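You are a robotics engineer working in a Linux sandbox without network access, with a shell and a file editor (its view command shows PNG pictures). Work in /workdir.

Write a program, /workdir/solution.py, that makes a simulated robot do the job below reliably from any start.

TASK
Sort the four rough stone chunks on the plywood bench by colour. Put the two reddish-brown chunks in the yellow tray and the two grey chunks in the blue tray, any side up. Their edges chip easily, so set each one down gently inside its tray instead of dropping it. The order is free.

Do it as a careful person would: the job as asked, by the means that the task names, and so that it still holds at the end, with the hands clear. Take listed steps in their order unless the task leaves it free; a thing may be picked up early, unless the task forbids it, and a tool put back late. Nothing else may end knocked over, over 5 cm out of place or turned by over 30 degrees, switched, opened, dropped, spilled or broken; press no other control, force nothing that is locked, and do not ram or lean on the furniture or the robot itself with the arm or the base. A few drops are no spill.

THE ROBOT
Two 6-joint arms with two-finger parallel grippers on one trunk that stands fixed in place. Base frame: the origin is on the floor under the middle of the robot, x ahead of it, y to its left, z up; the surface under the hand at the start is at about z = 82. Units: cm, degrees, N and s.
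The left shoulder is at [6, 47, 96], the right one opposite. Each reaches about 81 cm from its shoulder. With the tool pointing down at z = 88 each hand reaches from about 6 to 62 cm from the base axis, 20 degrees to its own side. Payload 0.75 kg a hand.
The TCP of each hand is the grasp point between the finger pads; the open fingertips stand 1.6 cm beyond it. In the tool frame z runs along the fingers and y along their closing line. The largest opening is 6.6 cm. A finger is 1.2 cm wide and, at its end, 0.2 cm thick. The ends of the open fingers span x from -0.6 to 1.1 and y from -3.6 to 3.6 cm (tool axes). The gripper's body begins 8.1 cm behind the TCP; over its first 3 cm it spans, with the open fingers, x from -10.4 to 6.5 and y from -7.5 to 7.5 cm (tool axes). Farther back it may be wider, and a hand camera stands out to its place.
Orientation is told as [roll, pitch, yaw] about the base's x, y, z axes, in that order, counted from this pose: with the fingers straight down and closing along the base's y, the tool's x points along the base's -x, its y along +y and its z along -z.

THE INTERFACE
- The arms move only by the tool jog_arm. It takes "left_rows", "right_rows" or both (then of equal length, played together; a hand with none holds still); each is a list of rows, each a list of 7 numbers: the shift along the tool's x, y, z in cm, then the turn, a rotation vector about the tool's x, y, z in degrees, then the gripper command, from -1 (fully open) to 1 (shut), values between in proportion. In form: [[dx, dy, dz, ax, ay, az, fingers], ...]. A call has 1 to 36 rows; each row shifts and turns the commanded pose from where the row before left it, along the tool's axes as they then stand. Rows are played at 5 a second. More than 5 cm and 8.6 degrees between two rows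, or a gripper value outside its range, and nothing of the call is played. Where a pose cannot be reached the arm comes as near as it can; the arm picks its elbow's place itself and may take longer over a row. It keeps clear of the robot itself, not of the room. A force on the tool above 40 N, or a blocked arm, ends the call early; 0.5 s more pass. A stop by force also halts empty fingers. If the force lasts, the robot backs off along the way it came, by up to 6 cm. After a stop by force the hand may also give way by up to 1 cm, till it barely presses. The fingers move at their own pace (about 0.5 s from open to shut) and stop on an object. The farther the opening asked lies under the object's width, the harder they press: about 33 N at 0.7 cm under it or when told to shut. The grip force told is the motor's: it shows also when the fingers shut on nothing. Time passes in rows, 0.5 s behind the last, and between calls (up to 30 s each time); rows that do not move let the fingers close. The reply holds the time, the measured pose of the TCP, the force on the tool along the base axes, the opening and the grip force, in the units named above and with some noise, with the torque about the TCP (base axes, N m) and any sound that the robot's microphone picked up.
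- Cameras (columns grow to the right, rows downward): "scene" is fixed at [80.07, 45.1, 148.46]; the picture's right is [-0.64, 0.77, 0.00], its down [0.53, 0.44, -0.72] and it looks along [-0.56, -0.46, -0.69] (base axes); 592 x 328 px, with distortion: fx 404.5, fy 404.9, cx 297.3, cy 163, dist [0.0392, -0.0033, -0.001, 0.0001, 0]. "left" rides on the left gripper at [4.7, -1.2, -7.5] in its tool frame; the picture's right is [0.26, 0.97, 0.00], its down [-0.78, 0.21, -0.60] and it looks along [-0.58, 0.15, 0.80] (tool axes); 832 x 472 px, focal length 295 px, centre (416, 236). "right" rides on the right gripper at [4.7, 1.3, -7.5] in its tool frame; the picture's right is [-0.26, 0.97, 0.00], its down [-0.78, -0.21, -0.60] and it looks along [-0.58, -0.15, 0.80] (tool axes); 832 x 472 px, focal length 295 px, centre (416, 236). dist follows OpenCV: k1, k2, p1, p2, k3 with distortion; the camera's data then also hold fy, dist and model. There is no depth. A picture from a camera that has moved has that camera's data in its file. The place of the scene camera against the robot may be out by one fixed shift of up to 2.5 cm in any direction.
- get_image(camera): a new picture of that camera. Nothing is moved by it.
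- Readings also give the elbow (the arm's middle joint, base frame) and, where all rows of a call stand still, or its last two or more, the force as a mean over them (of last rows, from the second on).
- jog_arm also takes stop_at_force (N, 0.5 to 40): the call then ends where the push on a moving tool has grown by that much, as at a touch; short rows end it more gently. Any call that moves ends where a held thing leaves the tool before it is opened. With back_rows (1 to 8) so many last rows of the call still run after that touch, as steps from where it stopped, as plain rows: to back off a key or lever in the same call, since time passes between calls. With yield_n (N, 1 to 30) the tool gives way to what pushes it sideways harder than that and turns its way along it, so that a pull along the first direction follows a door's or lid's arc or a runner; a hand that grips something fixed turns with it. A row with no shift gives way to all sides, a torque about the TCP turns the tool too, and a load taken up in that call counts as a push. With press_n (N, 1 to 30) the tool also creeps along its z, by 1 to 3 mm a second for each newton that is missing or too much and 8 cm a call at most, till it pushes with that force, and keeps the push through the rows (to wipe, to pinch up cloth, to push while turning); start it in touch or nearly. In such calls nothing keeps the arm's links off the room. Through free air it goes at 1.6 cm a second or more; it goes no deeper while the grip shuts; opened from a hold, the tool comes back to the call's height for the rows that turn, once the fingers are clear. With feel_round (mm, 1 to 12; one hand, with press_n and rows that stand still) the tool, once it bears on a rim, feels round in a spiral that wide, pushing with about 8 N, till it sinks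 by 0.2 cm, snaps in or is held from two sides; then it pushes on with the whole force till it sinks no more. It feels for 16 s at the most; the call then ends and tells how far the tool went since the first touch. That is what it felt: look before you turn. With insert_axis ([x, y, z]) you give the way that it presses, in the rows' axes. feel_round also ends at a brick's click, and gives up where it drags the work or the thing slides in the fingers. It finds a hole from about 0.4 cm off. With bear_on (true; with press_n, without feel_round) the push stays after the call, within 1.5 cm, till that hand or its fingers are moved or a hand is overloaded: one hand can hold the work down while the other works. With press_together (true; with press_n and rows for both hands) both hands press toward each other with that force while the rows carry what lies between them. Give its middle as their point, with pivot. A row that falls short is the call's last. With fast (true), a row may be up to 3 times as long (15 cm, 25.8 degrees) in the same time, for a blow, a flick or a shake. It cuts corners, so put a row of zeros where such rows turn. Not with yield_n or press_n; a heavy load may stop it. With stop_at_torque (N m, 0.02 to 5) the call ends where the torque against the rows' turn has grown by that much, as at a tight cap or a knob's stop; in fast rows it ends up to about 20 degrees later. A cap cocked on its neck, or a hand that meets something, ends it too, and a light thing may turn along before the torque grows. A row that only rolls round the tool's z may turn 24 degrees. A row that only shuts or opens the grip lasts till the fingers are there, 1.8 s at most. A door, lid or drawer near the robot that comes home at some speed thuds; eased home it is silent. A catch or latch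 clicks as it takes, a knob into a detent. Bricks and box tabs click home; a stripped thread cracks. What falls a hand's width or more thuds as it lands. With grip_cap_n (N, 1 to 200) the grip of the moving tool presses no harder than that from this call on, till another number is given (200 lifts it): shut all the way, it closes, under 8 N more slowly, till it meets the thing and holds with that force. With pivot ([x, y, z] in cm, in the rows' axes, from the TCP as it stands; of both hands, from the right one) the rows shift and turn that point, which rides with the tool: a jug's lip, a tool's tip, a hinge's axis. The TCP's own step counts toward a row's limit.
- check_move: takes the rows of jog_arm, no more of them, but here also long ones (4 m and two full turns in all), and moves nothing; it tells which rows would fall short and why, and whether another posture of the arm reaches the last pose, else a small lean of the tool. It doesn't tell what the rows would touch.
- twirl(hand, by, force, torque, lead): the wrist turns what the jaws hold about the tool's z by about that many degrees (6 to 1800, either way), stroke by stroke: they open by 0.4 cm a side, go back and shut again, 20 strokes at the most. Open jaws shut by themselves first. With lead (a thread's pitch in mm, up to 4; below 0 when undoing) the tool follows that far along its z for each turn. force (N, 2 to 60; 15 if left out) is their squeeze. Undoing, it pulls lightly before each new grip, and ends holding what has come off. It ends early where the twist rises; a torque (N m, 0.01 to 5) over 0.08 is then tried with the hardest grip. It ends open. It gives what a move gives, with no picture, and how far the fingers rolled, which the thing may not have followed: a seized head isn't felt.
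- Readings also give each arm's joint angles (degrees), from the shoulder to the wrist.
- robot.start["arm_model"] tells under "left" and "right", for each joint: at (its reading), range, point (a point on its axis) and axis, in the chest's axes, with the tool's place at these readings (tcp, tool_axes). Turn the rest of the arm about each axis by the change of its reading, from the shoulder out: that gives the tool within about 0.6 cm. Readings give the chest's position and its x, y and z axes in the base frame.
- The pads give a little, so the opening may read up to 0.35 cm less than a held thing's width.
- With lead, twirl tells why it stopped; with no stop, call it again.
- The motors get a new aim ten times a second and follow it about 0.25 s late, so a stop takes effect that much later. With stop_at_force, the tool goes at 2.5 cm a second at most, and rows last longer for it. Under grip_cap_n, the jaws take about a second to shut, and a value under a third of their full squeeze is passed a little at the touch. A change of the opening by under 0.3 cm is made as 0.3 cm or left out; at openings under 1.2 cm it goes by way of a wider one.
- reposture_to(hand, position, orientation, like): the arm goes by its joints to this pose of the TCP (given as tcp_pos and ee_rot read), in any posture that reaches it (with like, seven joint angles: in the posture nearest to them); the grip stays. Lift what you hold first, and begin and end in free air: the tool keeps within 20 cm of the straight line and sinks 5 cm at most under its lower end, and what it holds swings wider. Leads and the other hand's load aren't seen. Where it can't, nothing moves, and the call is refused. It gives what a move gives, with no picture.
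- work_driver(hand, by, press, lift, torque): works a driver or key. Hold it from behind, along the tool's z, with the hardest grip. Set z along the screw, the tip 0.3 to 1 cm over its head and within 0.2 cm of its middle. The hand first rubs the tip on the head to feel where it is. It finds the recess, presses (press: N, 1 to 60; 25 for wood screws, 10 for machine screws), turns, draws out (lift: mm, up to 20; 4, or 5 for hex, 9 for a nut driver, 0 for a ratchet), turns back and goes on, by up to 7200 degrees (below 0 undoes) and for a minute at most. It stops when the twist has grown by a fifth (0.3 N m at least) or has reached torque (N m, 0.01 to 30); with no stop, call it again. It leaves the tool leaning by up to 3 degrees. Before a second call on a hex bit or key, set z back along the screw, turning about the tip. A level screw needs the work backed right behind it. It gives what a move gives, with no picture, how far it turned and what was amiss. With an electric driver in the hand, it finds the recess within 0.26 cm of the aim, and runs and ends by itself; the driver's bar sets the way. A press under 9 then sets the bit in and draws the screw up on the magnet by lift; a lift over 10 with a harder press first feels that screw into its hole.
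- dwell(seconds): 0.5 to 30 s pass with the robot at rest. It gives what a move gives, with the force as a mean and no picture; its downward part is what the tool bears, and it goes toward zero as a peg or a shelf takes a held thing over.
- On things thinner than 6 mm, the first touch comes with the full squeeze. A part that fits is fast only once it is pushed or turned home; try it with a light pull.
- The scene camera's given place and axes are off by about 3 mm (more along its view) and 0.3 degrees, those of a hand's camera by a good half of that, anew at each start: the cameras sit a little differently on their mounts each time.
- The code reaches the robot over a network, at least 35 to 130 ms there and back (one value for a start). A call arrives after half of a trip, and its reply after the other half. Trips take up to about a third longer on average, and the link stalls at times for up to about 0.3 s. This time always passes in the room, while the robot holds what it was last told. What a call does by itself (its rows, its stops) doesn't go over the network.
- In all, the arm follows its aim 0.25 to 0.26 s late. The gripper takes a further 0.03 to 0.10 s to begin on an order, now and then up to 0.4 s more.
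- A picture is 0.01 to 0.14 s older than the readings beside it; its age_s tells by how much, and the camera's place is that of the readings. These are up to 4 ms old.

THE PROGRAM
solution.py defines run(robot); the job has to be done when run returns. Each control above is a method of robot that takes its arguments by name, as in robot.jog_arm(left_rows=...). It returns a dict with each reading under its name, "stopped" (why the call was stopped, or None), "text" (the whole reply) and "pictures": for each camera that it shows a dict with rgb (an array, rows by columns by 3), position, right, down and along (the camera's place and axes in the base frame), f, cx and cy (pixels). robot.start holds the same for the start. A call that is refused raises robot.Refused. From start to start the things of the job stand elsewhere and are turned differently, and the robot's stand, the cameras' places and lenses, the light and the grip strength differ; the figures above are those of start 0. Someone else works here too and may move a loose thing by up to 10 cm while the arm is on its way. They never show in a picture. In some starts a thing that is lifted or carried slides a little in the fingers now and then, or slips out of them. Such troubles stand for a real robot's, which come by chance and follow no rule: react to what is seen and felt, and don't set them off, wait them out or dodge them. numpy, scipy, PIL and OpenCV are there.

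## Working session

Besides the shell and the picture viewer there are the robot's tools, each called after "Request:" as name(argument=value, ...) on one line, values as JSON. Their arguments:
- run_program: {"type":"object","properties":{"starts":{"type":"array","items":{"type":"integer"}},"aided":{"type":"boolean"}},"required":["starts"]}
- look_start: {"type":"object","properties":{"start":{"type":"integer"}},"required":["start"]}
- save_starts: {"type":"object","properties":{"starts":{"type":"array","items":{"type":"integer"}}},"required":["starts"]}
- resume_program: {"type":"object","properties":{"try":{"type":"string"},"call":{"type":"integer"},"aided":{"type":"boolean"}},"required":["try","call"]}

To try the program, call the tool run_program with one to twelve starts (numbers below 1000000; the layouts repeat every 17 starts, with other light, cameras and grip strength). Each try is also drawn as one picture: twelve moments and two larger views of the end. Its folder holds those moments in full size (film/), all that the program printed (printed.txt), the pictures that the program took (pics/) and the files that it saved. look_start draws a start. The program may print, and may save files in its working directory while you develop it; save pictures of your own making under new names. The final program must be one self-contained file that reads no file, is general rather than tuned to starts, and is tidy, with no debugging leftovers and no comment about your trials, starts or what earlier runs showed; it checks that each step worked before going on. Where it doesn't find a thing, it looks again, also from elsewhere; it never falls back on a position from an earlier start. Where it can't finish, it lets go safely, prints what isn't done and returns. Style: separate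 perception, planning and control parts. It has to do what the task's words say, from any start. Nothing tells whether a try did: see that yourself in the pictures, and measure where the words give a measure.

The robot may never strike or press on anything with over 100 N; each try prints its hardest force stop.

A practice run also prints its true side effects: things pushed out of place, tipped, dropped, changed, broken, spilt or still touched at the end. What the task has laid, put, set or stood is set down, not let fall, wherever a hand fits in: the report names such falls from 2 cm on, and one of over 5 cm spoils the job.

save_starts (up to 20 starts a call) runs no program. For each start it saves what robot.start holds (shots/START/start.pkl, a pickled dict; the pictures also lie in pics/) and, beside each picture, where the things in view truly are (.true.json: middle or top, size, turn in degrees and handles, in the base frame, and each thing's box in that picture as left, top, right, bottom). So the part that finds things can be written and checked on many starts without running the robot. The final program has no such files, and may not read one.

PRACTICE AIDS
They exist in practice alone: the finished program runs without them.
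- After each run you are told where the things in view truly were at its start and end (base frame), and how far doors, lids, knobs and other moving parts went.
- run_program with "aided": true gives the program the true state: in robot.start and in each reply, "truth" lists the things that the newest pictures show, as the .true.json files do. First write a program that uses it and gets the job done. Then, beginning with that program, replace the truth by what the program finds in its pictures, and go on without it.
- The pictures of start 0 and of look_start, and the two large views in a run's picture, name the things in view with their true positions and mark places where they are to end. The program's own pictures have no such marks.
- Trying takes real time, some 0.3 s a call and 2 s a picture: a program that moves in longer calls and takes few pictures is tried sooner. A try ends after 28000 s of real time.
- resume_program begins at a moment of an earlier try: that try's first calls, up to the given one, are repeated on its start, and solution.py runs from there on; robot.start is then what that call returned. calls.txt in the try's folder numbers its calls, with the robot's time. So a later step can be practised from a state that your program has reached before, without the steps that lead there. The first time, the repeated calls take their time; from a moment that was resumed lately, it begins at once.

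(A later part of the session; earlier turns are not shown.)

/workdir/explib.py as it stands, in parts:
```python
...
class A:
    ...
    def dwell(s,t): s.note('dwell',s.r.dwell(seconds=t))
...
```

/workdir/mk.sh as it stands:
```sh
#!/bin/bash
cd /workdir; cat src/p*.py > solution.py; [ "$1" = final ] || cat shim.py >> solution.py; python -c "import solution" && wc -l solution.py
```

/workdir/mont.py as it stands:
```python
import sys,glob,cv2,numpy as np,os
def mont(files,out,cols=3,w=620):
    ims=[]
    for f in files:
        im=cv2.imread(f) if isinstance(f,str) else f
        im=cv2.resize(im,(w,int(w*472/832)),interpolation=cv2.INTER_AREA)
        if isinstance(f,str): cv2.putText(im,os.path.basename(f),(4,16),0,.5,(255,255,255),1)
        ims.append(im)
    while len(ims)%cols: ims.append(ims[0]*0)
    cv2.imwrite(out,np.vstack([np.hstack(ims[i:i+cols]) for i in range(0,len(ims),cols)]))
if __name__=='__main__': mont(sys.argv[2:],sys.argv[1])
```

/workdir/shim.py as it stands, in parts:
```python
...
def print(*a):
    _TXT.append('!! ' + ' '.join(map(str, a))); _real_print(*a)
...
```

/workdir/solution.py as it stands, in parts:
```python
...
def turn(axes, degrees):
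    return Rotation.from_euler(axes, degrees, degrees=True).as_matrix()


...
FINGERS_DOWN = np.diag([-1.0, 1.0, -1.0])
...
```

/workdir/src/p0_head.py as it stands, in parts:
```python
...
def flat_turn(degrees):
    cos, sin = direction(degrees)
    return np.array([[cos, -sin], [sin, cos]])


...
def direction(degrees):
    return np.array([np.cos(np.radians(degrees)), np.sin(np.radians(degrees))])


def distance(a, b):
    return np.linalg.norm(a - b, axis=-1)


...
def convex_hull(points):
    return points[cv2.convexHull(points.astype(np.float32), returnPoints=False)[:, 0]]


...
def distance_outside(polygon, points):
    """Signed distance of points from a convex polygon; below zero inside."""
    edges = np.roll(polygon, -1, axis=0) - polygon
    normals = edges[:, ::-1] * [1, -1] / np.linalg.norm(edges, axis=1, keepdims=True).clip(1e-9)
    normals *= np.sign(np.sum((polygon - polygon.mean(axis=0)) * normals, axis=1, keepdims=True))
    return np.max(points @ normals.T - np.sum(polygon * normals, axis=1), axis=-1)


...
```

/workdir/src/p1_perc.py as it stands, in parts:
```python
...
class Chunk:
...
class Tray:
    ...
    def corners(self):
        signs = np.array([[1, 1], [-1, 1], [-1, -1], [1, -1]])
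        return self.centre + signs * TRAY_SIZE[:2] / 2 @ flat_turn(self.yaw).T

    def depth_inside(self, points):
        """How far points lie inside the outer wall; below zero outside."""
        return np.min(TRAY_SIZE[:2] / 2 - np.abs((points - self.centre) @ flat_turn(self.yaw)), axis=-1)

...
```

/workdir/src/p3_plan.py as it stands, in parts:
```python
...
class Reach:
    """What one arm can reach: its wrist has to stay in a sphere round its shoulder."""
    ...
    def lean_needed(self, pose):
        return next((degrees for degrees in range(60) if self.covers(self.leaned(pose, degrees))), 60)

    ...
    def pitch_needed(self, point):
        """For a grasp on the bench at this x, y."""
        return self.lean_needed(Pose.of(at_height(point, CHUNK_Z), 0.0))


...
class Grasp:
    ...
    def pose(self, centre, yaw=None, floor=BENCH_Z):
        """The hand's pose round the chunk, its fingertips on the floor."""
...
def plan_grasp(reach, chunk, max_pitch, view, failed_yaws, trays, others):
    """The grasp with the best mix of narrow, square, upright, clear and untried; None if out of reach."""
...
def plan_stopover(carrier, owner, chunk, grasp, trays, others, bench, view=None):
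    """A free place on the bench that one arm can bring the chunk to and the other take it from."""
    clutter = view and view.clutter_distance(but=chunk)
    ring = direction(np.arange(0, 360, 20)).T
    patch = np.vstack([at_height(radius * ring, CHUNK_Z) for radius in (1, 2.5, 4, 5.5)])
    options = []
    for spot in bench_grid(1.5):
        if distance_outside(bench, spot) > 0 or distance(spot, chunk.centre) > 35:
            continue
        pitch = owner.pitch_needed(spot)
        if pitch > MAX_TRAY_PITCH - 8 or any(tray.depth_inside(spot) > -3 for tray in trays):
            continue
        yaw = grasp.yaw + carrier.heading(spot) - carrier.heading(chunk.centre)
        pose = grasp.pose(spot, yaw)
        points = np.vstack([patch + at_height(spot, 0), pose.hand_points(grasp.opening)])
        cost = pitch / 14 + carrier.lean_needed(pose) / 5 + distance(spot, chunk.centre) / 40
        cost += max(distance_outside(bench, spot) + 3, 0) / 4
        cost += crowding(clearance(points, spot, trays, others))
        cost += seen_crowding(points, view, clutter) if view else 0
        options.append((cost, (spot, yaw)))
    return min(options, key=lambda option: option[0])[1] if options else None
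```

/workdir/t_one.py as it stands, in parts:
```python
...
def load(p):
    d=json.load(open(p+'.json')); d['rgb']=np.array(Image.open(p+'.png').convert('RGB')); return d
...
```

View /workdir/v_10223.png

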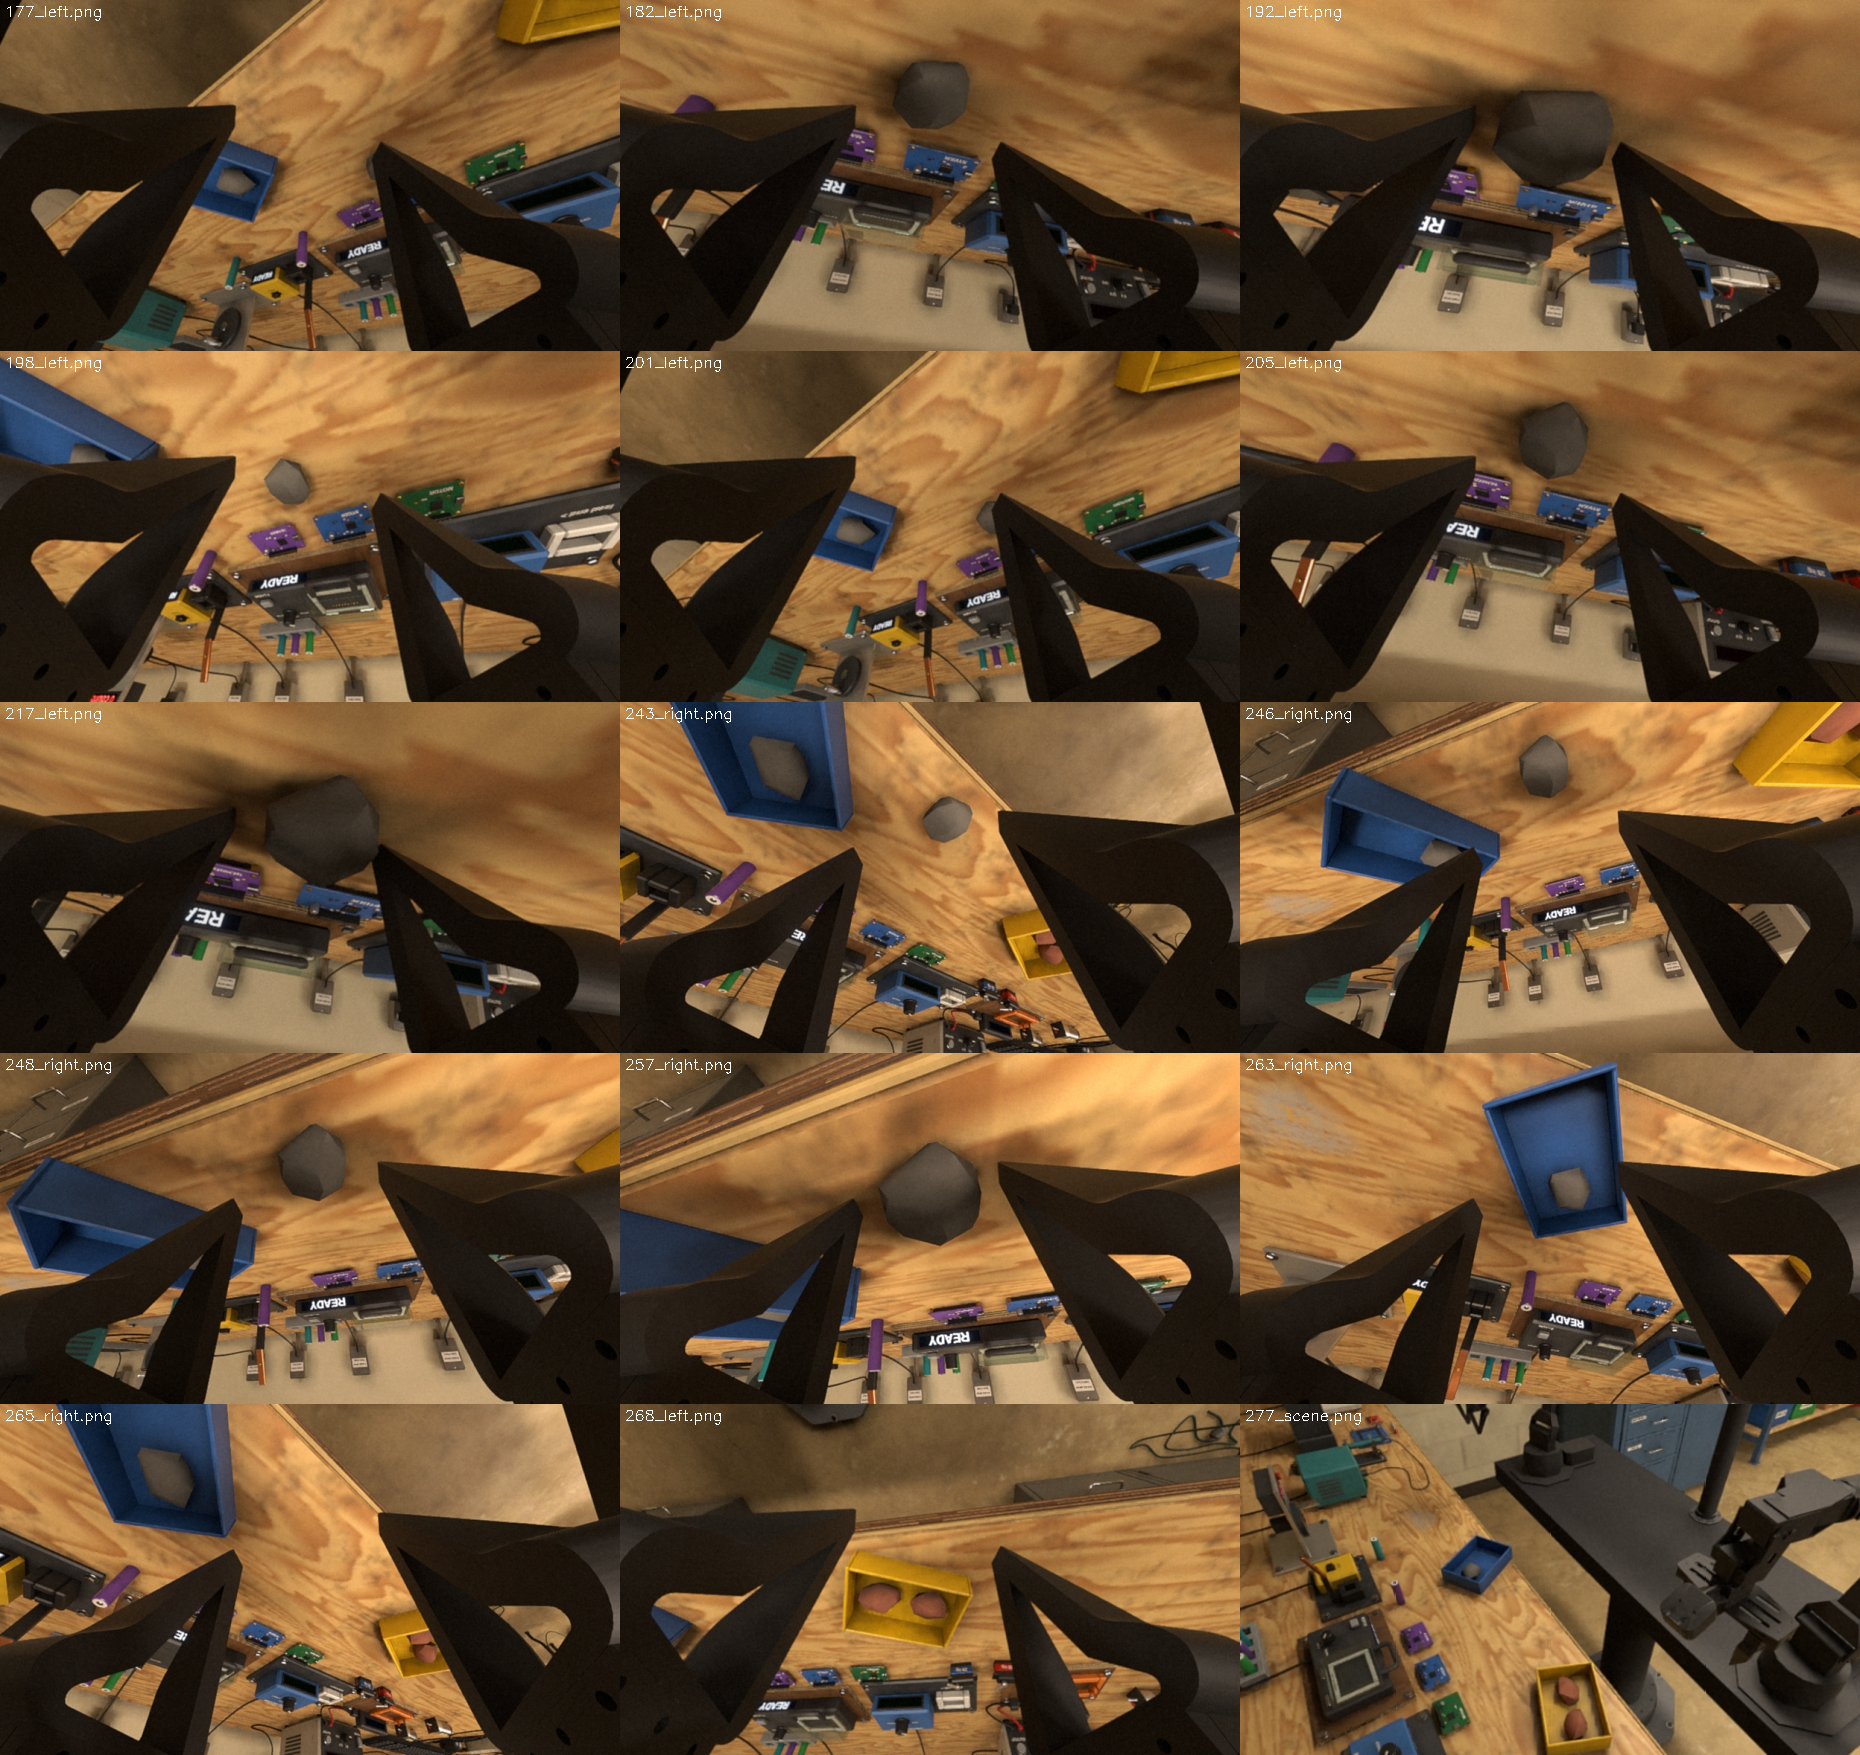

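```bash
cd /workdir && grep -l "slipped" runs/*/trace.txt | head -30; for f in $(grep -l "slipped" runs/*/trace.txt | tail -8); do echo == $f; grep -B4 -A1 "slipped" $f | cut -c1-260; done; cat probe.py | head -30
```

```text
runs/009_start1/trace.txt
runs/010_start6/trace.txt
runs/011_start3/trace.txt
runs/014_start38/trace.txt
runs/014_start51/trace.txt
runs/020_start1207/trace.txt
== runs/009_start1/trace.txt
     chunks -> [<grey [46.68  0.19] w0 t0 s0.17 a18>] 
  121 t127.1 r n2 [46.65, 0.42, 83.98] [0.9, -13.6, 31.3] lag [-0.12  0.19  0.47] F [7.5, 10.7, 6.4] gap 4.11 20.5 
>> put_in_tray [., <grey [46.85  0.46] w1 t0 s0.18 a17>, <grasp yaw 31 p 12.0 r 0 w 4.09 o 6.39>, 1.98]
  122 t129.3 r n6 [46.4, 0.1, 91.12] [1.2, -14.9, 31.1] lag [-0.37 -0.13 -2.38] F [-17.8, -20.8, -4.8] gap 0.0 15.9 stopped in row 6 (right hand): the held thing left the tool; the commanded pose is now the measured one
!! the chunk slipped out of the fingers
>> inspect_tray [grey]
== runs/010_start6/trace.txt
     chunks -> [<red [50.51 13.22] w1 t0 s0.17 a17>] 
  25 t31.4 l n2 [50.86, 12.99, 84.05] [-0.2, -1.1, -13.3] lag [ 0.22 -0.17  0.73] F [-9.9, 7.3, 3.9] gap 4.26 27.3 
>> put_in_tray [., <red [50.47 13.2 ] w1 t0 s0.18 a16>, <grasp yaw -13 p 0.0 r 0 w 4.19 o 6.49>, 2.05]
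  26 t33.7 l n7 [50.53, 13.25, 91.21] [1.0, 1.6, -13.2] lag [-0.11  0.09 -2.29] F [5.5, -4.1, 1.8] gap 0.0 21.1 stopped in row 7 (left hand): the held thing left the tool; the commanded pose is now the measured one
!! the chunk slipped out of the fingers
>> inspect_tray [red]
--
     chunks -> [<red [42.95 11.95] w1 t0 s0.18 a16>, <grey [40.67  1.67] w1 t0 s0.14 a15>, <grey [ 48.62 -10.73] w0 t0 s0.09 a14>] 
  46 t55.5 l n2 [43.08, 11.67, 83.94] [1.6, 0.4, -109.2] lag [ 0.26 -0.16  0.85] F [0.0, 0.6, 6.0] gap 4.19 27.1 
>> put_in_tray [., <red [43.02 12.22] w1 t0 s0.18 a16>, <grasp yaw -109 p 0.0 r 0 w 4.15 o 6.45>, 1.94]
  47 t57.9 l n7 [42.73, 12.04, 90.83] [-0.8, 1.6, -109.1] lag [-0.09  0.21 -2.67] F [7.9, -7.4, 3.5] gap 0.0 20.1 stopped in row 6 (left hand): the held thing left the tool; the commanded pose is now the measured one
!! the chunk slipped out of the fingers
>> inspect_tray [red]
== runs/011_start3/trace.txt
     chunks -> [<red [33.46 -0.01] w1 t0 s0.19 a17>] 
  156 t158.5 l n2 [33.54, -0.19, 83.75] [0.4, 0.0, -131.3] lag [ 0.17 -0.11  0.44] F [-6.0, 11.4, 2.5] gap 4.27 33.1 
>> put_in_tray [., <red [33.54  0.37] w1 t0 s0.18 a16>, <grasp yaw -131 p 0.0 r 0 w 4.22 o 6.52>, 1.75]
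  157 t160.8 l n7 [33.4, 0.16, 91.27] [-2.3, 1.0, -131.2] lag [ 0.03  0.24 -2.23] F [5.5, -8.7, 3.3] gap 0.0 23.4 stopped in row 7 (left hand): the held thing left the tool; the commanded pose is now the measured one
!! the chunk slipped out of the fingers
>> inspect_tray [red]
== runs/014_start38/trace.txt
  27 t33.3 r n2 [45.44, -9.15, 83.91] [-2.4, -2.7, 25.1] lag [0.18 0.19 0.71] F [-4.4, -4.8, 5.5] gap 4.15 22.9 
!! INJECT tray belief off by [-7.98  0.97]
>> put_in_tray [., <grey [45.84 -9.94] w1 t0 s0.18 a17>, <grasp yaw 25 p 0.0 r 0 w 4.04 o 6.34>, 1.91]
  28 t36.0 r n7 [45.15, -9.51, 91.41] [-3.5, 0.1, 25.0] lag [-0.11 -0.17 -2.09] F [4.8, 5.7, 1.6] gap 0.0 18.2 stopped in row 7 (right hand): the held thing left the tool; the commanded pose is now the measured one
!! the chunk slipped out of the fingers
>> inspect_tray [grey]
--
  224 t223.9 l n2 [47.6, 22.15, 84.21] [0.5, -2.2, -42.5] lag [ 0.27 -0.1   0.47] F [-1.6, 2.0, 6.1] gap 3.89 23.1 
!! INJECT tray belief off by [-1.64 -7.8 ]
>> put_in_tray [., <red [47.   22.87] w1 t1 s0.18 a16>, <grasp yaw -42 p 0.0 r 0 w 3.96 o 6.26>, 1.81]
  225 t226.0 l n6 [47.06, 22.42, 91.61] [-0.2, 0.7, -42.4] lag [-0.27  0.17 -1.89] F [8.5, -5.4, 2.8] gap 0.0 14.4 stopped in row 6 (left hand): the held thing left the tool; the commanded pose is now the measured one
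!! the chunk slipped out of the fingers
>> inspect_tray [red]
--
     chunks -> [<red [44.32 24.88] w0 t1 s0.10 a23>, <grey [64.93 22.51] w0 t0 s0.05 a17>] 
  248 t247.2 l n2 [44.34, 24.45, 84.11] [-2.8, -1.7, 12.3] lag [ 0.25 -0.19  0.74] F [1.7, -1.7, 7.8] gap 3.86 22.8 
>> put_in_tray [., <red [44.32 25.05] w1 t1 s0.17 a16>, <grasp yaw 12 p 0.0 r 0 w 3.84 o 6.14>, 1.71]
  249 t249.5 l n7 [43.9, 24.79, 92.37] [-1.1, -0.1, 12.0] lag [-0.19  0.15 -1.13] F [-3.1, 1.9, -3.2] gap 0.0 18.2 stopped in row 7 (left hand): the held thing left the tool; the commanded pose is now the measured one
!! the chunk slipped out of the fingers
>> inspect_tray [red]
--
     chunks -> [<grey [44.    6.49] w1 t0 s0.16 a16>] 
  317 t319.2 r n2 [43.88, 5.88, 84.16] [-2.7, -25.5, 24.3] lag [-0.   -0.2  -0.41] F [-7.2, -13.6, 2.0] gap 4.2 22.7 
>> put_in_tray [., <grey [44.79  5.55] w1 t0 s0.17 a16>, <grasp yaw 24 p 24.0 r 0 w 4.13 o 6.43>, 2.16]
  318 t321.7 r n6 [43.9, 5.81, 90.67] [-2.0, -27.0, 24.3] lag [ 0.02 -0.27 -2.83] F [-14.2, -23.7, -4.9] gap 0.0 18.4 stopped in row 6 (right hand): the held thing left the tool; the commanded pose is now the measured one
!! the chunk slipped out of the fingers
>> inspect_tray [grey]
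== runs/014_start51/trace.txt
  73 t79.4 l n2 [34.01, 16.37, 83.98] [1.2, 0.3, -89.4] lag [ 0.37 -0.05  0.61] F [-5.2, 6.4, 2.2] gap 4.14 24.3 
!! INJECT tray belief off by [5.88 5.38]
>> put_in_tray [., <red [33.57 17.02] w1 t0 s0.18 a17>, <grasp yaw -89 p 0.0 r 0 w 3.87 o 6.17>, 1.98]
  74 t81.8 l n7 [33.6, 16.81, 90.4] [-0.3, 2.0, -89.3] lag [-0.04  0.39 -3.1 ] F [-2.3, 3.0, 0.1] gap 0.0 17.2 stopped in row 5 (left hand): the held thing left the tool; the commanded pose is now the measured one
!! the chunk slipped out of the fingers
>> inspect_tray [red]
--
     chunks -> [<grey [47.67  6.71] w0 t0 s0.13 a14>, <grey [35.75  7.55] w1 t0 s0.13 a13>] 
  140 t149.4 r n2 [35.92, 7.16, 83.57] [-2.6, -9.2, 96.7] lag [ 0.28 -0.29 -0.41] F [-0.9, -2.0, 5.4] gap 4.43 23.6 
>> put_in_tray [., <grey [36.67  6.85] w1 t0 s0.18 a16>, <grasp yaw 96 p 12.0 r 0 w 4.05 o 6.35>, 1.57]
  141 t151.5 r n6 [35.75, 7.16, 90.37] [-5.0, -12.2, 97.0] lag [ 0.11 -0.29 -3.13] F [9.4, 17.4, 4.4] gap 0.0 18.3 stopped in row 6 (right hand): the held thing left the tool; the commanded pose is now the measured one
!! the chunk slipped out of the fingers
>> inspect_tray [grey]
== runs/020_start1207/trace.txt
  25 t30.7 l n2 [49.15, 28.37, 83.9] [1.5, -0.4, -28.9] lag [ 0.24 -0.01  0.6 ] F [2.3, 0.1, 5.9] gap 4.91 25.3 
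>> put_in_tray [., <red [48.83 28.97] w1 t0 s0.18 a16>, <grasp yaw -29 p 0.0 r 0 w 4.93 o 6.60>, 1.90]
  26 t32.7 l n7 [48.69, 28.56, 91.74] [1.5, 2.4, -28.7] lag [-0.22  0.18 -1.76] F [-1.8, 0.3, -10.0] gap 4.91 25.7 
  27 t35.0 l n9 [39.9, 31.86, 94.92] [-0.3, 1.3, -68.8] lag [ 4.12 -1.32 -1.58] F [-0.3, 0.1, 0.6] gap 0.0 18.8 stopped in row 6 (left hand): the held thing left the tool; the commanded pose is now the measured one
!! the chunk slipped out of the fingers
>> inspect_tray [red]
def run(robot):
    print(robot.start["text"][:1500])
    robot.get_image(camera="scene")
    robot.get_image(camera="right")
```

```bash
cd /workdir && cat src/p*.py > solution.py && cat >> solution.py <<'E'

def run(robot):
    def say(tag, r):
        print(tag, r["time_s"], r["right_tcp_pos"], r["right_ee_rot"], "gap", r["right_finger_gap"], r["right_gripper_force"], r["stopped"], [(k, v) for k, v in r.items() if "sound" in k], r["text"][-160:].replace("\n", " | "))
    say("gripped", robot.start)
    robot.get_image(camera="right")
    R = turn("xyz", robot.start["right_ee_rot"]) @ FINGERS_DOWN
    up = np.array([0, 0, 1.7]) @ R
    for k in range(6):
        r = robot.jog_arm(right_rows=[[*up.tolist(), 0, 0, 0, 1]])
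        say("rise", r)
        robot.get_image(camera="right")
        if r["stopped"]:
            break
    say("after", robot.dwell(seconds=2))
    robot.get_image(camera="scene")
E
python3 -c "import solution"
```

```text
(no output)
```

Request:
resume_program(try="029_start10223", call=226)

```text
start 10223: the program ran to its end; ended at 245 s after 15 calls; force stops 0; side effects: rock on the floor; picture: runs/030_start10223/film.png
truly, at the start (base frame, cm): rock sample middle [42.8, 12.2, 83.5], turned -97.0 degrees; parts tray middle [45.2, 30.1, 84.0], turned 68.0 degrees; rock sample middle [41.2, 2.1, 83.5], turned -97.0 degrees; parts tray middle [43.9, -14.3, 84.0], turned 33.0 degrees; rock sample middle [50.2, 13.1, 83.5], turned -166.0 degrees; rock sample middle [55.6, 6.2, 83.5], turned 160.0 degrees; circuit board middle [64.2, 19.1, 82.8], turned -92.0 degrees; battery cell middle [64.0, -12.9, 85.2], turned -70.0 degrees; blue servo horn middle [63.7, 35.6, 86.3], turned to -40.0 degrees (shut -80.0, open 80.0); circuit board middle [64.2, 9.1, 82.8], turned -90.0 degrees; circuit board middle [64.2, -0.9, 82.8], turned -89.0 degrees; servo middle [64.0, 37.1, 83.8], turned -86.0 degrees; red servo horn middle [64.3, 43.7, 86.3], turned to 50.0 degrees (shut -80.0, open 80.0); battery cell middle [64.0, -30.9, 85.2], turned -70.0 degrees; servo tester dial middle [75.0, 24.0, 88.2], turned to 0.0 degrees (shut 0.0, open 120.0); servo middle [64.0, 45.1, 83.8], turned -96.0 degrees
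truly, at the end (base frame, cm): rock sample middle [46.4, 33.3, 83.9], turned -122.0 degrees; parts tray middle [45.3, 30.1, 84.0], turned 67.0 degrees; rock sample middle [46.8, -12.6, 83.9], turned -145.0 degrees; parts tray middle [44.0, -14.2, 84.0], turned 33.0 degrees; rock sample middle [43.9, 27.0, 83.9], turned 92.0 degrees; circuit board middle [64.2, -0.9, 82.8], turned -89.0 degrees; circuit board middle [64.2, 9.1, 82.8], turned -90.0 degrees; battery cell middle [64.0, -12.9, 85.2], turned -70.0 degrees; circuit board middle [64.2, 19.1, 82.8], turned -92.0 degrees; board programmer flash key middle [74.2, -7.5, 86.5], slid to -0.0 (shut 0.0, open 0.3); board programmer safety lid middle [76.3, 4.8, 87.6], turned to -0.0 degrees (shut 0.0, open 100.0); red servo horn middle [64.3, 43.7, 86.3], turned to 50.0 degrees (shut -80.0, open 80.0); blue servo horn middle [63.7, 35.6, 86.3], turned to -40.0 degrees (shut -80.0, open 80.0); board programmer firmware dial middle [79.2, -5.6, 87.2], turned to 0.0 degrees (shut 0.0, open 120.0); servo middle [64.0, 45.1, 83.8], turned -96.0 degrees; servo middle [64.0, 37.1, 83.8], turned -86.0 degrees
truly, parts that move: blue servo horn turns from -80 (shut) to 80 (open) degrees: -40 at the start, -40 to -40 on the way, -40 at the end; red servo horn turns from -80 (shut) to 80 (open) degrees: 50 at the start, 50 to 50 on the way, 50 at the end; servo tester dial turns from 0 (shut) to 120 (open) degrees: 0 at the start, 0 to 0 on the way, 0 at the end; board programmer flash key slides from 0 (shut) to 3 (open) mm: -0 at the start, -0 to -0 on the way, -0 at the end; soldering station switch turns from 0 (shut) to 24 (open) degrees: -0 at the start, -0 to -0 on the way, -0 at the end; soldering station heat dial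 turns from 0 (shut) to 120 (open) degrees: 0 at the start, 0 to 0 on the way, 0 at the end; cell tester contact arm turns from 0 (shut) to 110 (open) degrees: 110 at the start, 110 to 110 on the way, 110 at the end; cell tester test key slides from 0 (shut) to 3 (open) mm: -0 at the start, -0 to -0 on the way, -0 at the end
gripped 236.9 [39.73, 1.8, 84.1] [0.1, -16.1, -4.4] gap 4.29 24.1 None [] t joints allow a turn about the tool's z of: [100.0, -240.0] | chest position: [-0.0, -0.01, 96.0] | chest axes: [[1.0, 0.0, 0.0], [0.0, 1.0, 0.0], [0.0, 0.0, 1.0]]
rise 237.7 [39.64, 1.5, 84.44] [-0.8, -15.6, -4.1] gap 4.29 24.0 None [] t joints allow a turn about the tool's z of: [100.0, -240.0] | chest position: [-0.0, -0.01, 96.0] | chest axes: [[1.0, 0.0, 0.0], [0.0, 1.0, 0.0], [0.0, 0.0, 1.0]]
rise 238.5 [39.57, 1.3, 85.09] [-1.8, -15.1, -3.9] gap 4.29 23.7 None [] t joints allow a turn about the tool's z of: [100.0, -240.0] | chest position: [-0.0, -0.01, 96.0] | chest axes: [[1.0, 0.0, 0.0], [0.0, 1.0, 0.0], [0.0, 0.0, 1.0]]
rise 239.3 [39.53, 1.21, 86.04] [-2.4, -14.8, -3.7] gap 4.29 24.5 None [] t joints allow a turn about the tool's z of: [100.0, -240.0] | chest position: [-0.0, -0.01, 96.0] | chest axes: [[1.0, 0.0, 0.0], [0.0, 1.0, 0.0], [0.0, 0.0, 1.0]]
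rise 240.3 [39.58, 1.29, 87.68] [-2.5, -14.8, -3.7] gap 4.29 23.4 None [] t joints allow a turn about the tool's z of: [110.0, -240.0] | chest position: [-0.0, -0.01, 96.0] | chest axes: [[1.0, 0.0, 0.0], [0.0, 1.0, 0.0], [0.0, 0.0, 1.0]]
rise 241.2 [39.65, 1.43, 89.47] [-2.3, -14.9, -3.9] gap 4.37 0.2 None [] t joints allow a turn about the tool's z of: [110.0, -240.0] | chest position: [-0.0, -0.01, 96.0] | chest axes: [[1.0, 0.0, 0.0], [0.0, 1.0, 0.0], [0.0, 0.0, 1.0]]
rise 242.3 [39.69, 1.44, 90.38] [-2.3, -15.0, -3.6] gap 0.0 19.1 stopped in row 1 (right hand): the held thing left the tool; the commanded pose is now the measured one [] 0.0, 0.0], [0.0, 1.0, 0.0], [0.0, 0.0, 1.0]] | heard: thud | stopped in row 1 (right hand): the held thing left the tool; the commanded pose is now the measured one
after 244.9 [39.7, 1.46, 90.41] [-2.2, -15.0, -3.6] gap 0.0 19.4 None []  38.7, -14.4, 85.1, 64.5] | right_elbow: [19.6, -23.38, 109.9] | chest position: [-0.0, -0.01, 96.0] | chest axes: [[1.0, 0.0, 0.0], [0.0, 1.0, 0.0], [0.0, 0.0, 1.0]]
```

```bash
cd /workdir && ./mk.sh final && cd runs/030_start10223/pics && ls | grep png | tail -12 | tr '\n' ' ' && python3 /workdir/mont.py /workdir/v_10223b.png $(ls | grep png | tail -9)
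```

```text
1246 solution.py
260_right.png 262_right.png 264_right.png 267_right.png 269_right.png 271_right.png 273_right.png 275_scene.png 
```

View /workdir/v_10223b.png

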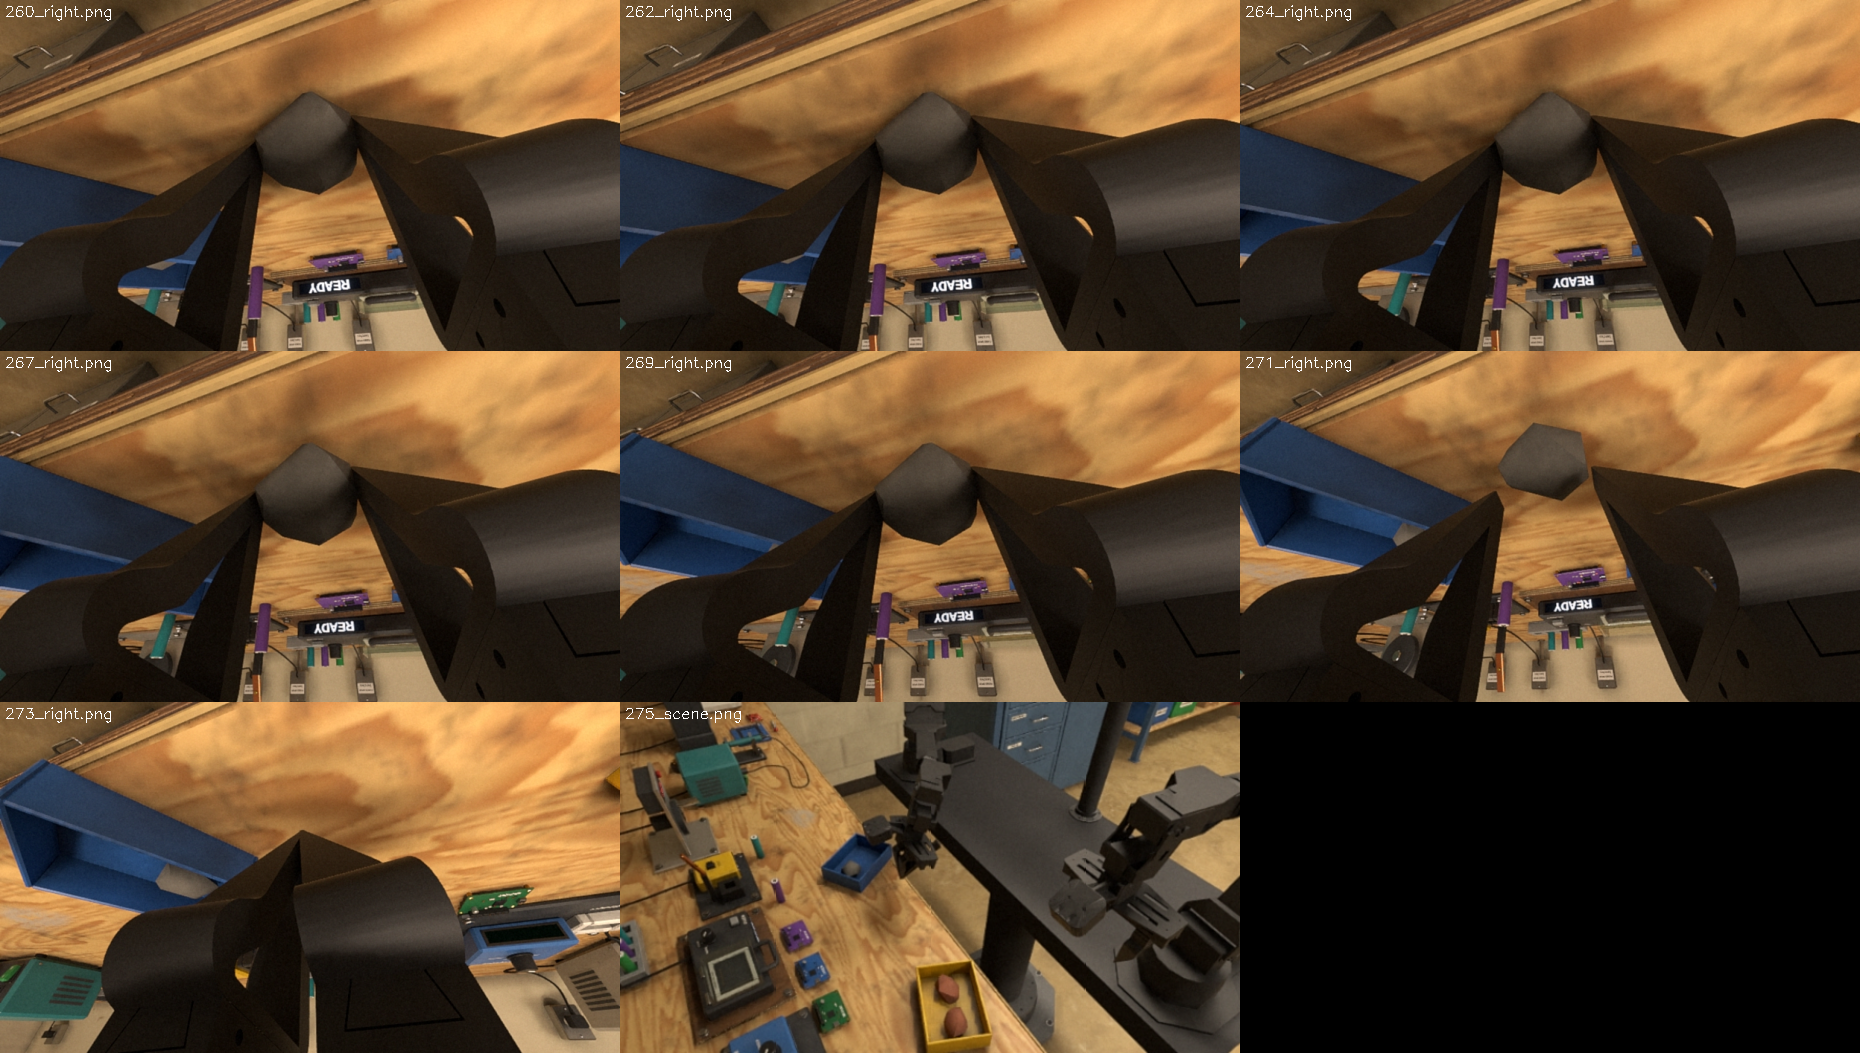

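```bash
cd /workdir && cat > t_roll.py <<'E'
import glob,json,re,os,numpy as np
E={'left':(np.array([4.7,-1.2,-7.5]),np.array([[.26,.97,0],[-.78,.21,-.6],[-.58,.15,.8]])),'right':(np.array([4.7,1.3,-7.5]),np.array([[-.26,.97,0],[-.78,-.21,-.6],[-.58,-.15,.8]]))}
tot=0;lifts=0
for d in sorted(glob.glob('runs/02[1-9]*')+glob.glob('runs/01[5-9]*')):
    if not os.path.exists(d+'/printed.txt'): continue
    p=open(d+'/printed.txt').read(); n=p.count('slipped')
    if 'Done' not in p: continue
    tot+=1
    if not n: continue
    seq=[]
    for f in sorted(glob.glob(d+'/pics/*_left.json')+glob.glob(d+'/pics/*_right.json')):
        if 'true' in f: continue
        j=json.load(open(f)); s=f.split('_')[-1][:-5]
        if 'position' not in j: continue
        C=np.array([j['right'],j['down'],j['along']]).T; R=C@np.linalg.inv(E[s][1].T)
        t=np.array(j['position'])-R@E[s][0]
        if t[2]<86.3: seq.append(f"{os.path.basename(f)[:3]}{s[0]}({t[0]:.0f},{t[1]:.0f})")
    print(d[5:],n,' '.join(seq))
print(tot)
E
python3 t_roll.py
```

```text
018_start110 1 030r(35,-2) 056r(40,-18) 080r(47,-3) 108r(40,-25) 132l(44,4) 157l(36,6) 184l(41,20) 207l(42,4) 231l(36,24)
019_start114 1 030r(39,-10) 057r(46,-20) 082l(45,4) 111l(53,16) 134l(57,7) 160l(47,18) 183r(56,-3) 205r(58,-2) 244r(46,-1) 269r(41,-21)
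019_start117 1 031r(36,1) 059r(41,-16) 084r(48,-2) 113r(42,-23) 137l(47,15) 161l(47,7) 187l(49,31) 209l(46,13) 233l(44,34)
019_start118 1 030r(40,-5) 056r(50,-26) 081l(51,8) 109l(42,26) 132l(42,4) 153l(36,26) 177r(49,-1) 201r(48,-1) 227r(47,-31)
019_start1207 1 029l(49,28) 061l(36,25) 084l(34,16) 109l(36,31) 145l(48,6) 188r(36,9) 233r(37,-1) 257r(46,-4) 282l(39,12) 304l(38,12) 346r(39,7) 371r(46,-11)
019_start3531 1 032r(39,-10) 059r(47,-20) 084l(45,3) 113l(53,16) 136l(57,7) 162l(47,17) 188r(56,-3) 210r(57,-5) 235r(42,-20)
028_start10213 4 030r(35,2) 058r(45,-4) 084r(45,-5) 110r(47,-7) 135r(46,-8) 162r(43,-19) 186l(37,13) 210l(41,33) 232l(45,8) 255l(37,38) 283r(27,0) 309r(37,-20)
029_start10223 2 037l(51,13) 065l(44,27) 089l(40,18) 115l(47,33) 140r(42,2) 167r(47,-13) 192l(56,6) 217l(56,5) 257r(40,2)
029_start10224 1 035r(47,-6) 063r(43,-23) 090r(35,5) 119r(36,-24) 151l(34,12) 174l(47,12) 200l(42,27) 226l(32,15) 250l(38,32)
55
```

```bash
cd /workdir && cat t_relay.py; ls shots | head -3; ls shots/0 shots/0/pics; python3 - <<'E'
import json
d=json.load(open('/workdir/shots/6/pics/000_scene.true.json'))
print(str(d)[:900])
E
```

```text
import sys,pickle,json,numpy as np,final_v1 as S
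for margin in (1.4,2.0,2.4,2.9,3.4):
    out=[];tr=[];near=[]
    for s in range(17):
        st=pickle.load(open(f'shots/{s}/start.pkl','rb'))
        R={h:S.Reach(st['arm_model'][h],np.array(st['chest position'])) for h in ('left','right')}
        for r in R.values(): r.radius+=1.4-margin
        import glob
        T=json.load(open(glob.glob(f'shots/{s}/**/*scene.true.json',recursive=True)[0]))
        T=T if isinstance(T,list) else T.get('things',T)
        rocks=[t for t in T if 'rock' in t['name']]; trays=[t for t in T if 'tray' in t['name']]
        if len(rocks)<4 or len(trays)<2: print('skip',s); continue
        for i,t in enumerate(rocks):
            p=np.array(t['centre'][:2]); out.append(R['left' if i%2==0 else 'right'].pitch_needed(p)); near.append(min(r.pitch_needed(p) for r in R.values()))
        for t,h in zip(trays,R): 
            c=np.array(t['centre'][:2]); u=c-R[h].shoulder[:2]; tr.append(R[h].pitch_needed(c+4*u/np.linalg.norm(u)))
    out=np.array(out); print(margin,'relays',(out>21).sum(),'of',len(out),'mean direct pitch',out[out<=21].mean().round(1),'nearest max',max(near),'tray pitches',sorted(tr)[-4:])
0
1
10
shots/0:
pics
start.pkl

shots/0/pics:
000_left.json
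000_left.png
000_left.true.json
000_right.json
000_right.png
000_right.true.json
000_scene.json
000_scene.png
000_scene.true.json
{'time_s': 0.0, 'things': [{'name': 'rock sample', 'centre': [42.8, 12.2, 83.5], 'size': [5.6, 4.3, 3.1], 'yaw': -97.0, 'tilt': 0, 'foot_top_z': [82.0, 85.1], 'box': [331, 199, 358, 218]}, {'name': 'parts tray', 'centre': [45.2, 30.1, 84.0], 'size': [15.0, 11.0, 4.0], 'yaw': 67.0, 'tilt': 0, 'foot_top_z': [82.0, 86.0], 'box': [387, 165, 472, 218]}, {'name': 'rock sample', 'centre': [41.2, 2.1, 83.5], 'size': [5.3, 4.6, 3.0], 'yaw': -97.0, 'tilt': 0, 'foot_top_z': [82.0, 85.0], 'box': [283, 205, 308, 227]}, {'name': 'parts tray', 'centre': [43.9, -14.3, 84.0], 'size': [15.0, 11.0, 4.0], 'yaw': 33.0, 'tilt': 0, 'foot_top_z': [82.0, 86.0], 'box': [168, 205, 269, 297]}, {'name': 'rock sample', 'centre': [50.2, 13.1, 83.5], 'size': [5.4, 4.2, 3.0], 'yaw': -166.0, 'tilt': 0, 'foot_top_z': [82.0, 85.0], 'box': [354, 222, 378, 247]}, {'name': 'rock sample', 'centre': [55.6, 6.2, 83.5], 'size': [
```

```bash
cd /workdir && cat > t_stop.py <<'E'
import sys,pickle,json,numpy as np,importlib
mods=[importlib.import_module(m) for m in sys.argv[1:]]
class V:
    def camera(s): return None
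    def clutter_distance(s,but=None): return None
for s in range(17):
    st=pickle.load(open(f'shots/{s}/start.pkl','rb'))
    T=json.load(open(f'shots/{s}/pics/000_scene.true.json'))['things']
    rocks=[t for t in T if 'rock' in t['name']]; trays=[t for t in T if 'tray' in t['name']]
    key=[t for t in T if 'flash key' in t['name'] or 'tester dial' in t['name']]
    edge=round(key[0]['centre'][0]-39.6) if key else 0
    for S in mods:
        R={h:S.Reach(st['arm_model'][h],np.array(st['chest position'])) for h in ('left','right')}
        tr=[S.Tray(c,np.array(t['centre'][:2]),t['yaw']) for c,t in zip(('yellow','blue'),trays)]
        ch=[S.Chunk('red' if i%2==0 else 'grey',np.array(t['centre'][:2]),(S.direction(np.arange(0,360,30)).T*np.array(t['size'][:2])/2)@S.flat_turn(t['yaw']).T,None,True,False,1) for i,t in enumerate(rocks)]
        own=lambda c:R['left' if c.colour=='red' else 'right']
        order=sorted(ch,key=lambda c:own(c).pitch_needed(c.centre))
        on=[p for t in tr for p in (t.corners()+3*t.centre)/4]
        for i,c in enumerate(order):
            on.append(c.centre)
            if own(c).pitch_needed(c.centre)<=21: continue
            car=min(R.values(),key=lambda r:S.distance(r.shoulder[:2],c.centre))
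            S_seen=S.seen_crowding; S.seen_crowding=lambda *a:0
            g=S.plan_grasp(car,c,45,V(),[],tr,order[i+1:])
            S.seen_crowding=S_seen
            sp,yaw=S.plan_stopover(car,own(c),c,g,tr,order[i+1:],S.convex_hull(np.array(on)))
            print(s,S.__name__,'edge',edge,c.colour,c.centre,'->',sp,'from edge',sp[0]-edge,'owner pitch',own(c).pitch_needed(sp),'lean',car.lean_needed(g.pose(sp,yaw)),'tray dist %.1f'%min(-t.depth_inside(sp) for t in tr),'mean x %.0f'%np.mean(on,axis=0)[0])
E
python3 t_stop.py final_v3
```

```text
0 final_v3 edge 30 grey [47.2  5.9] -> [37.5  6.5] from edge 7.5 owner pitch 15 lean 0 tray dist 6.8 mean x 41
5 final_v3 edge 0 red [43.6 -6.2] -> [40.5 -2.5] from edge 40.5 owner pitch 9 lean 0 tray dist 11.6 mean x 42
5 final_v3 edge 0 red [52.3 -6.5] -> [42.  2.] from edge 42.0 owner pitch 2 lean 0 tray dist 7.0 mean x 43
6 final_v3 edge 35 grey [55.6  6.2] -> [43.5  0.5] from edge 8.5 owner pitch 10 lean 0 tray dist 7.1 mean x 46
9 final_v3 edge 0 grey [48.1  2.3] -> [42.  -2.5] from edge 42.0 owner pitch 1 lean 0 tray dist 7.7 mean x 41
10 final_v3 edge 35 grey [56.4  8. ] -> [43.5 -4. ] from edge 8.5 owner pitch 0 lean 0 tray dist 9.5 mean x 49
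12 final_v3 edge 35 red [56.6  6.1] -> [45.   3.5] from edge 10.0 owner pitch 4 lean 0 tray dist 8.1 mean x 46
12 final_v3 edge 35 grey [56.6 -2.7] -> [45.  -5.5] from edge 10.0 owner pitch 0 lean 0 tray dist 8.8 mean x 47
```

```bash
cd /workdir && cat t_one.py | head -30; python3 - <<'E'
import re
p='/workdir/src/p3_plan.py'; s=open(p).read()
old='''        cost += max(distance_outside(bench, spot) + 3, 0) / 4
'''
new='''        cost += max(distance_outside(bench, spot) + 5, 0) / 3            # keep away from the bench's edge
'''
assert old in s; open(p,'w').write(s.replace(old,new))
E
./mk.sh final; python3 t_stop.py final_v3 solution
```

```text
import sys,json,numpy as np,cv2,final_v2 as S
from PIL import Image
np.set_printoptions(precision=2,suppress=True,linewidth=200)
RT={'right':(np.array([[-0.26,0.97,0],[-0.78,-0.21,-0.6],[-0.58,-0.15,0.8]]).T,[4.7,1.3,-7.5]),'left':(np.array([[0.26,0.97,0],[-0.78,0.21,-0.6],[-0.58,0.15,0.8]]).T,[4.7,-1.2,-7.5])}
def load(p):
    d=json.load(open(p+'.json')); d['rgb']=np.array(Image.open(p+'.png').convert('RGB')); return d
def view(d,n,gap=4.0,holding=True):
    h=n.split('_')[1]; pic=load(d+n); cam=S.Camera.of(pic); axes=cam.axes@np.linalg.inv(RT[h][0])
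    u,_,vt=np.linalg.svd(axes); axes=u@vt
    v=S.View(pic,S.wood_tint(load(d+'000_'+h)),(cam.position-axes@RT[h][1],axes,gap,holding)); v.rgb=pic['rgb']; return v
if __name__=='__main__':
    d='runs/027_start10200/pics/'
    V=[view(d,n) for n in ('135_right','137_right','139_right')]
    exp=S.Tray('blue',np.array([45.8,-8.1]),88.)
    for k in (1,2,3):
        f=S.fit_tray(V[:k],'blue',exp); print(k,f and (f.tray,f.skew,f.doubt))
    ims=[]
    for v in V:
        im=v.rgb.copy(); im2=im.copy(); im2[v.trays['blue']]=(0,255,255); im2[v.hidden]//=2
        b=S.tray_border(v,'blue',exp.centre)
        if b:
            for p in b[0]: cv2.circle(im,tuple(map(int,p)),2,(255,0,0),-1)
        print(b and (len(b[0]),b[1]))
        ims.append(np.hstack([im,im2]))
    Image.fromarray(np.vstack(ims)).resize((1040,885)).save('v_one.png')
1246 solution.py
0 final_v3 edge 30 grey [47.2  5.9] -> [37.5  6.5] from edge 7.5 owner pitch 15 lean 0 tray dist 6.8 mean x 41
0 solution edge 30 grey [47.2  5.9] -> [37.5  6.5] from edge 7.5 owner pitch 15 lean 0 tray dist 6.8 mean x 41
5 final_v3 edge 0 red [43.6 -6.2] -> [40.5 -2.5] from edge 40.5 owner pitch 9 lean 0 tray dist 11.6 mean x 42
5 final_v3 edge 0 red [52.3 -6.5] -> [42.  2.] from edge 42.0 owner pitch 2 lean 0 tray dist 7.0 mean x 43
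5 solution edge 0 red [43.6 -6.2] -> [42.  -2.5] from edge 42.0 owner pitch 12 lean 1 tray dist 11.0 mean x 42
5 solution edge 0 red [52.3 -6.5] -> [43.5  0.5] from edge 43.5 owner pitch 8 lean 0 tray dist 7.6 mean x 43
6 final_v3 edge 35 grey [55.6  6.2] -> [43.5  0.5] from edge 8.5 owner pitch 10 lean 0 tray dist 7.1 mean x 46
6 solution edge 35 grey [55.6  6.2] -> [45.  2.] from edge 10.0 owner pitch 16 lean 0 tray dist 7.6 mean x 46
9 final_v3 edge 0 grey [48.1  2.3] -> [42.  -2.5] from edge 42.0 owner pitch 1 lean 0 tray dist 7.7 mean x 41
9 solution edge 0 grey [48.1  2.3] -> [42.  -2.5] from edge 42.0 owner pitch 1 lean 0 tray dist 7.7 mean x 41
10 final_v3 edge 35 grey [56.4  8. ] -> [43.5 -4. ] from edge 8.5 owner pitch 0 lean 0 tray dist 9.5 mean x 49
10 solution edge 35 grey [56.4  8. ] -> [43.5 -4. ] from edge 8.5 owner pitch 0 lean 0 tray dist 9.5 mean x 49
12 final_v3 edge 35 red [56.6  6.1] -> [45.   3.5] from edge 10.0 owner pitch 4 lean 0 tray dist 8.1 mean x 46
12 final_v3 edge 35 grey [56.6 -2.7] -> [45.  -5.5] from edge 10.0 owner pitch 0 lean 0 tray dist 8.8 mean x 47
12 solution edge 35 red [56.6  6.1] -> [48.  2.] from edge 13.0 owner pitch 13 lean 0 tray dist 9.0 mean x 46
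12 solution edge 35 grey [56.6 -2.7] -> [45.  -5.5] from edge 10.0 owner pitch 0 lean 0 tray dist 8.8 mean x 47
```

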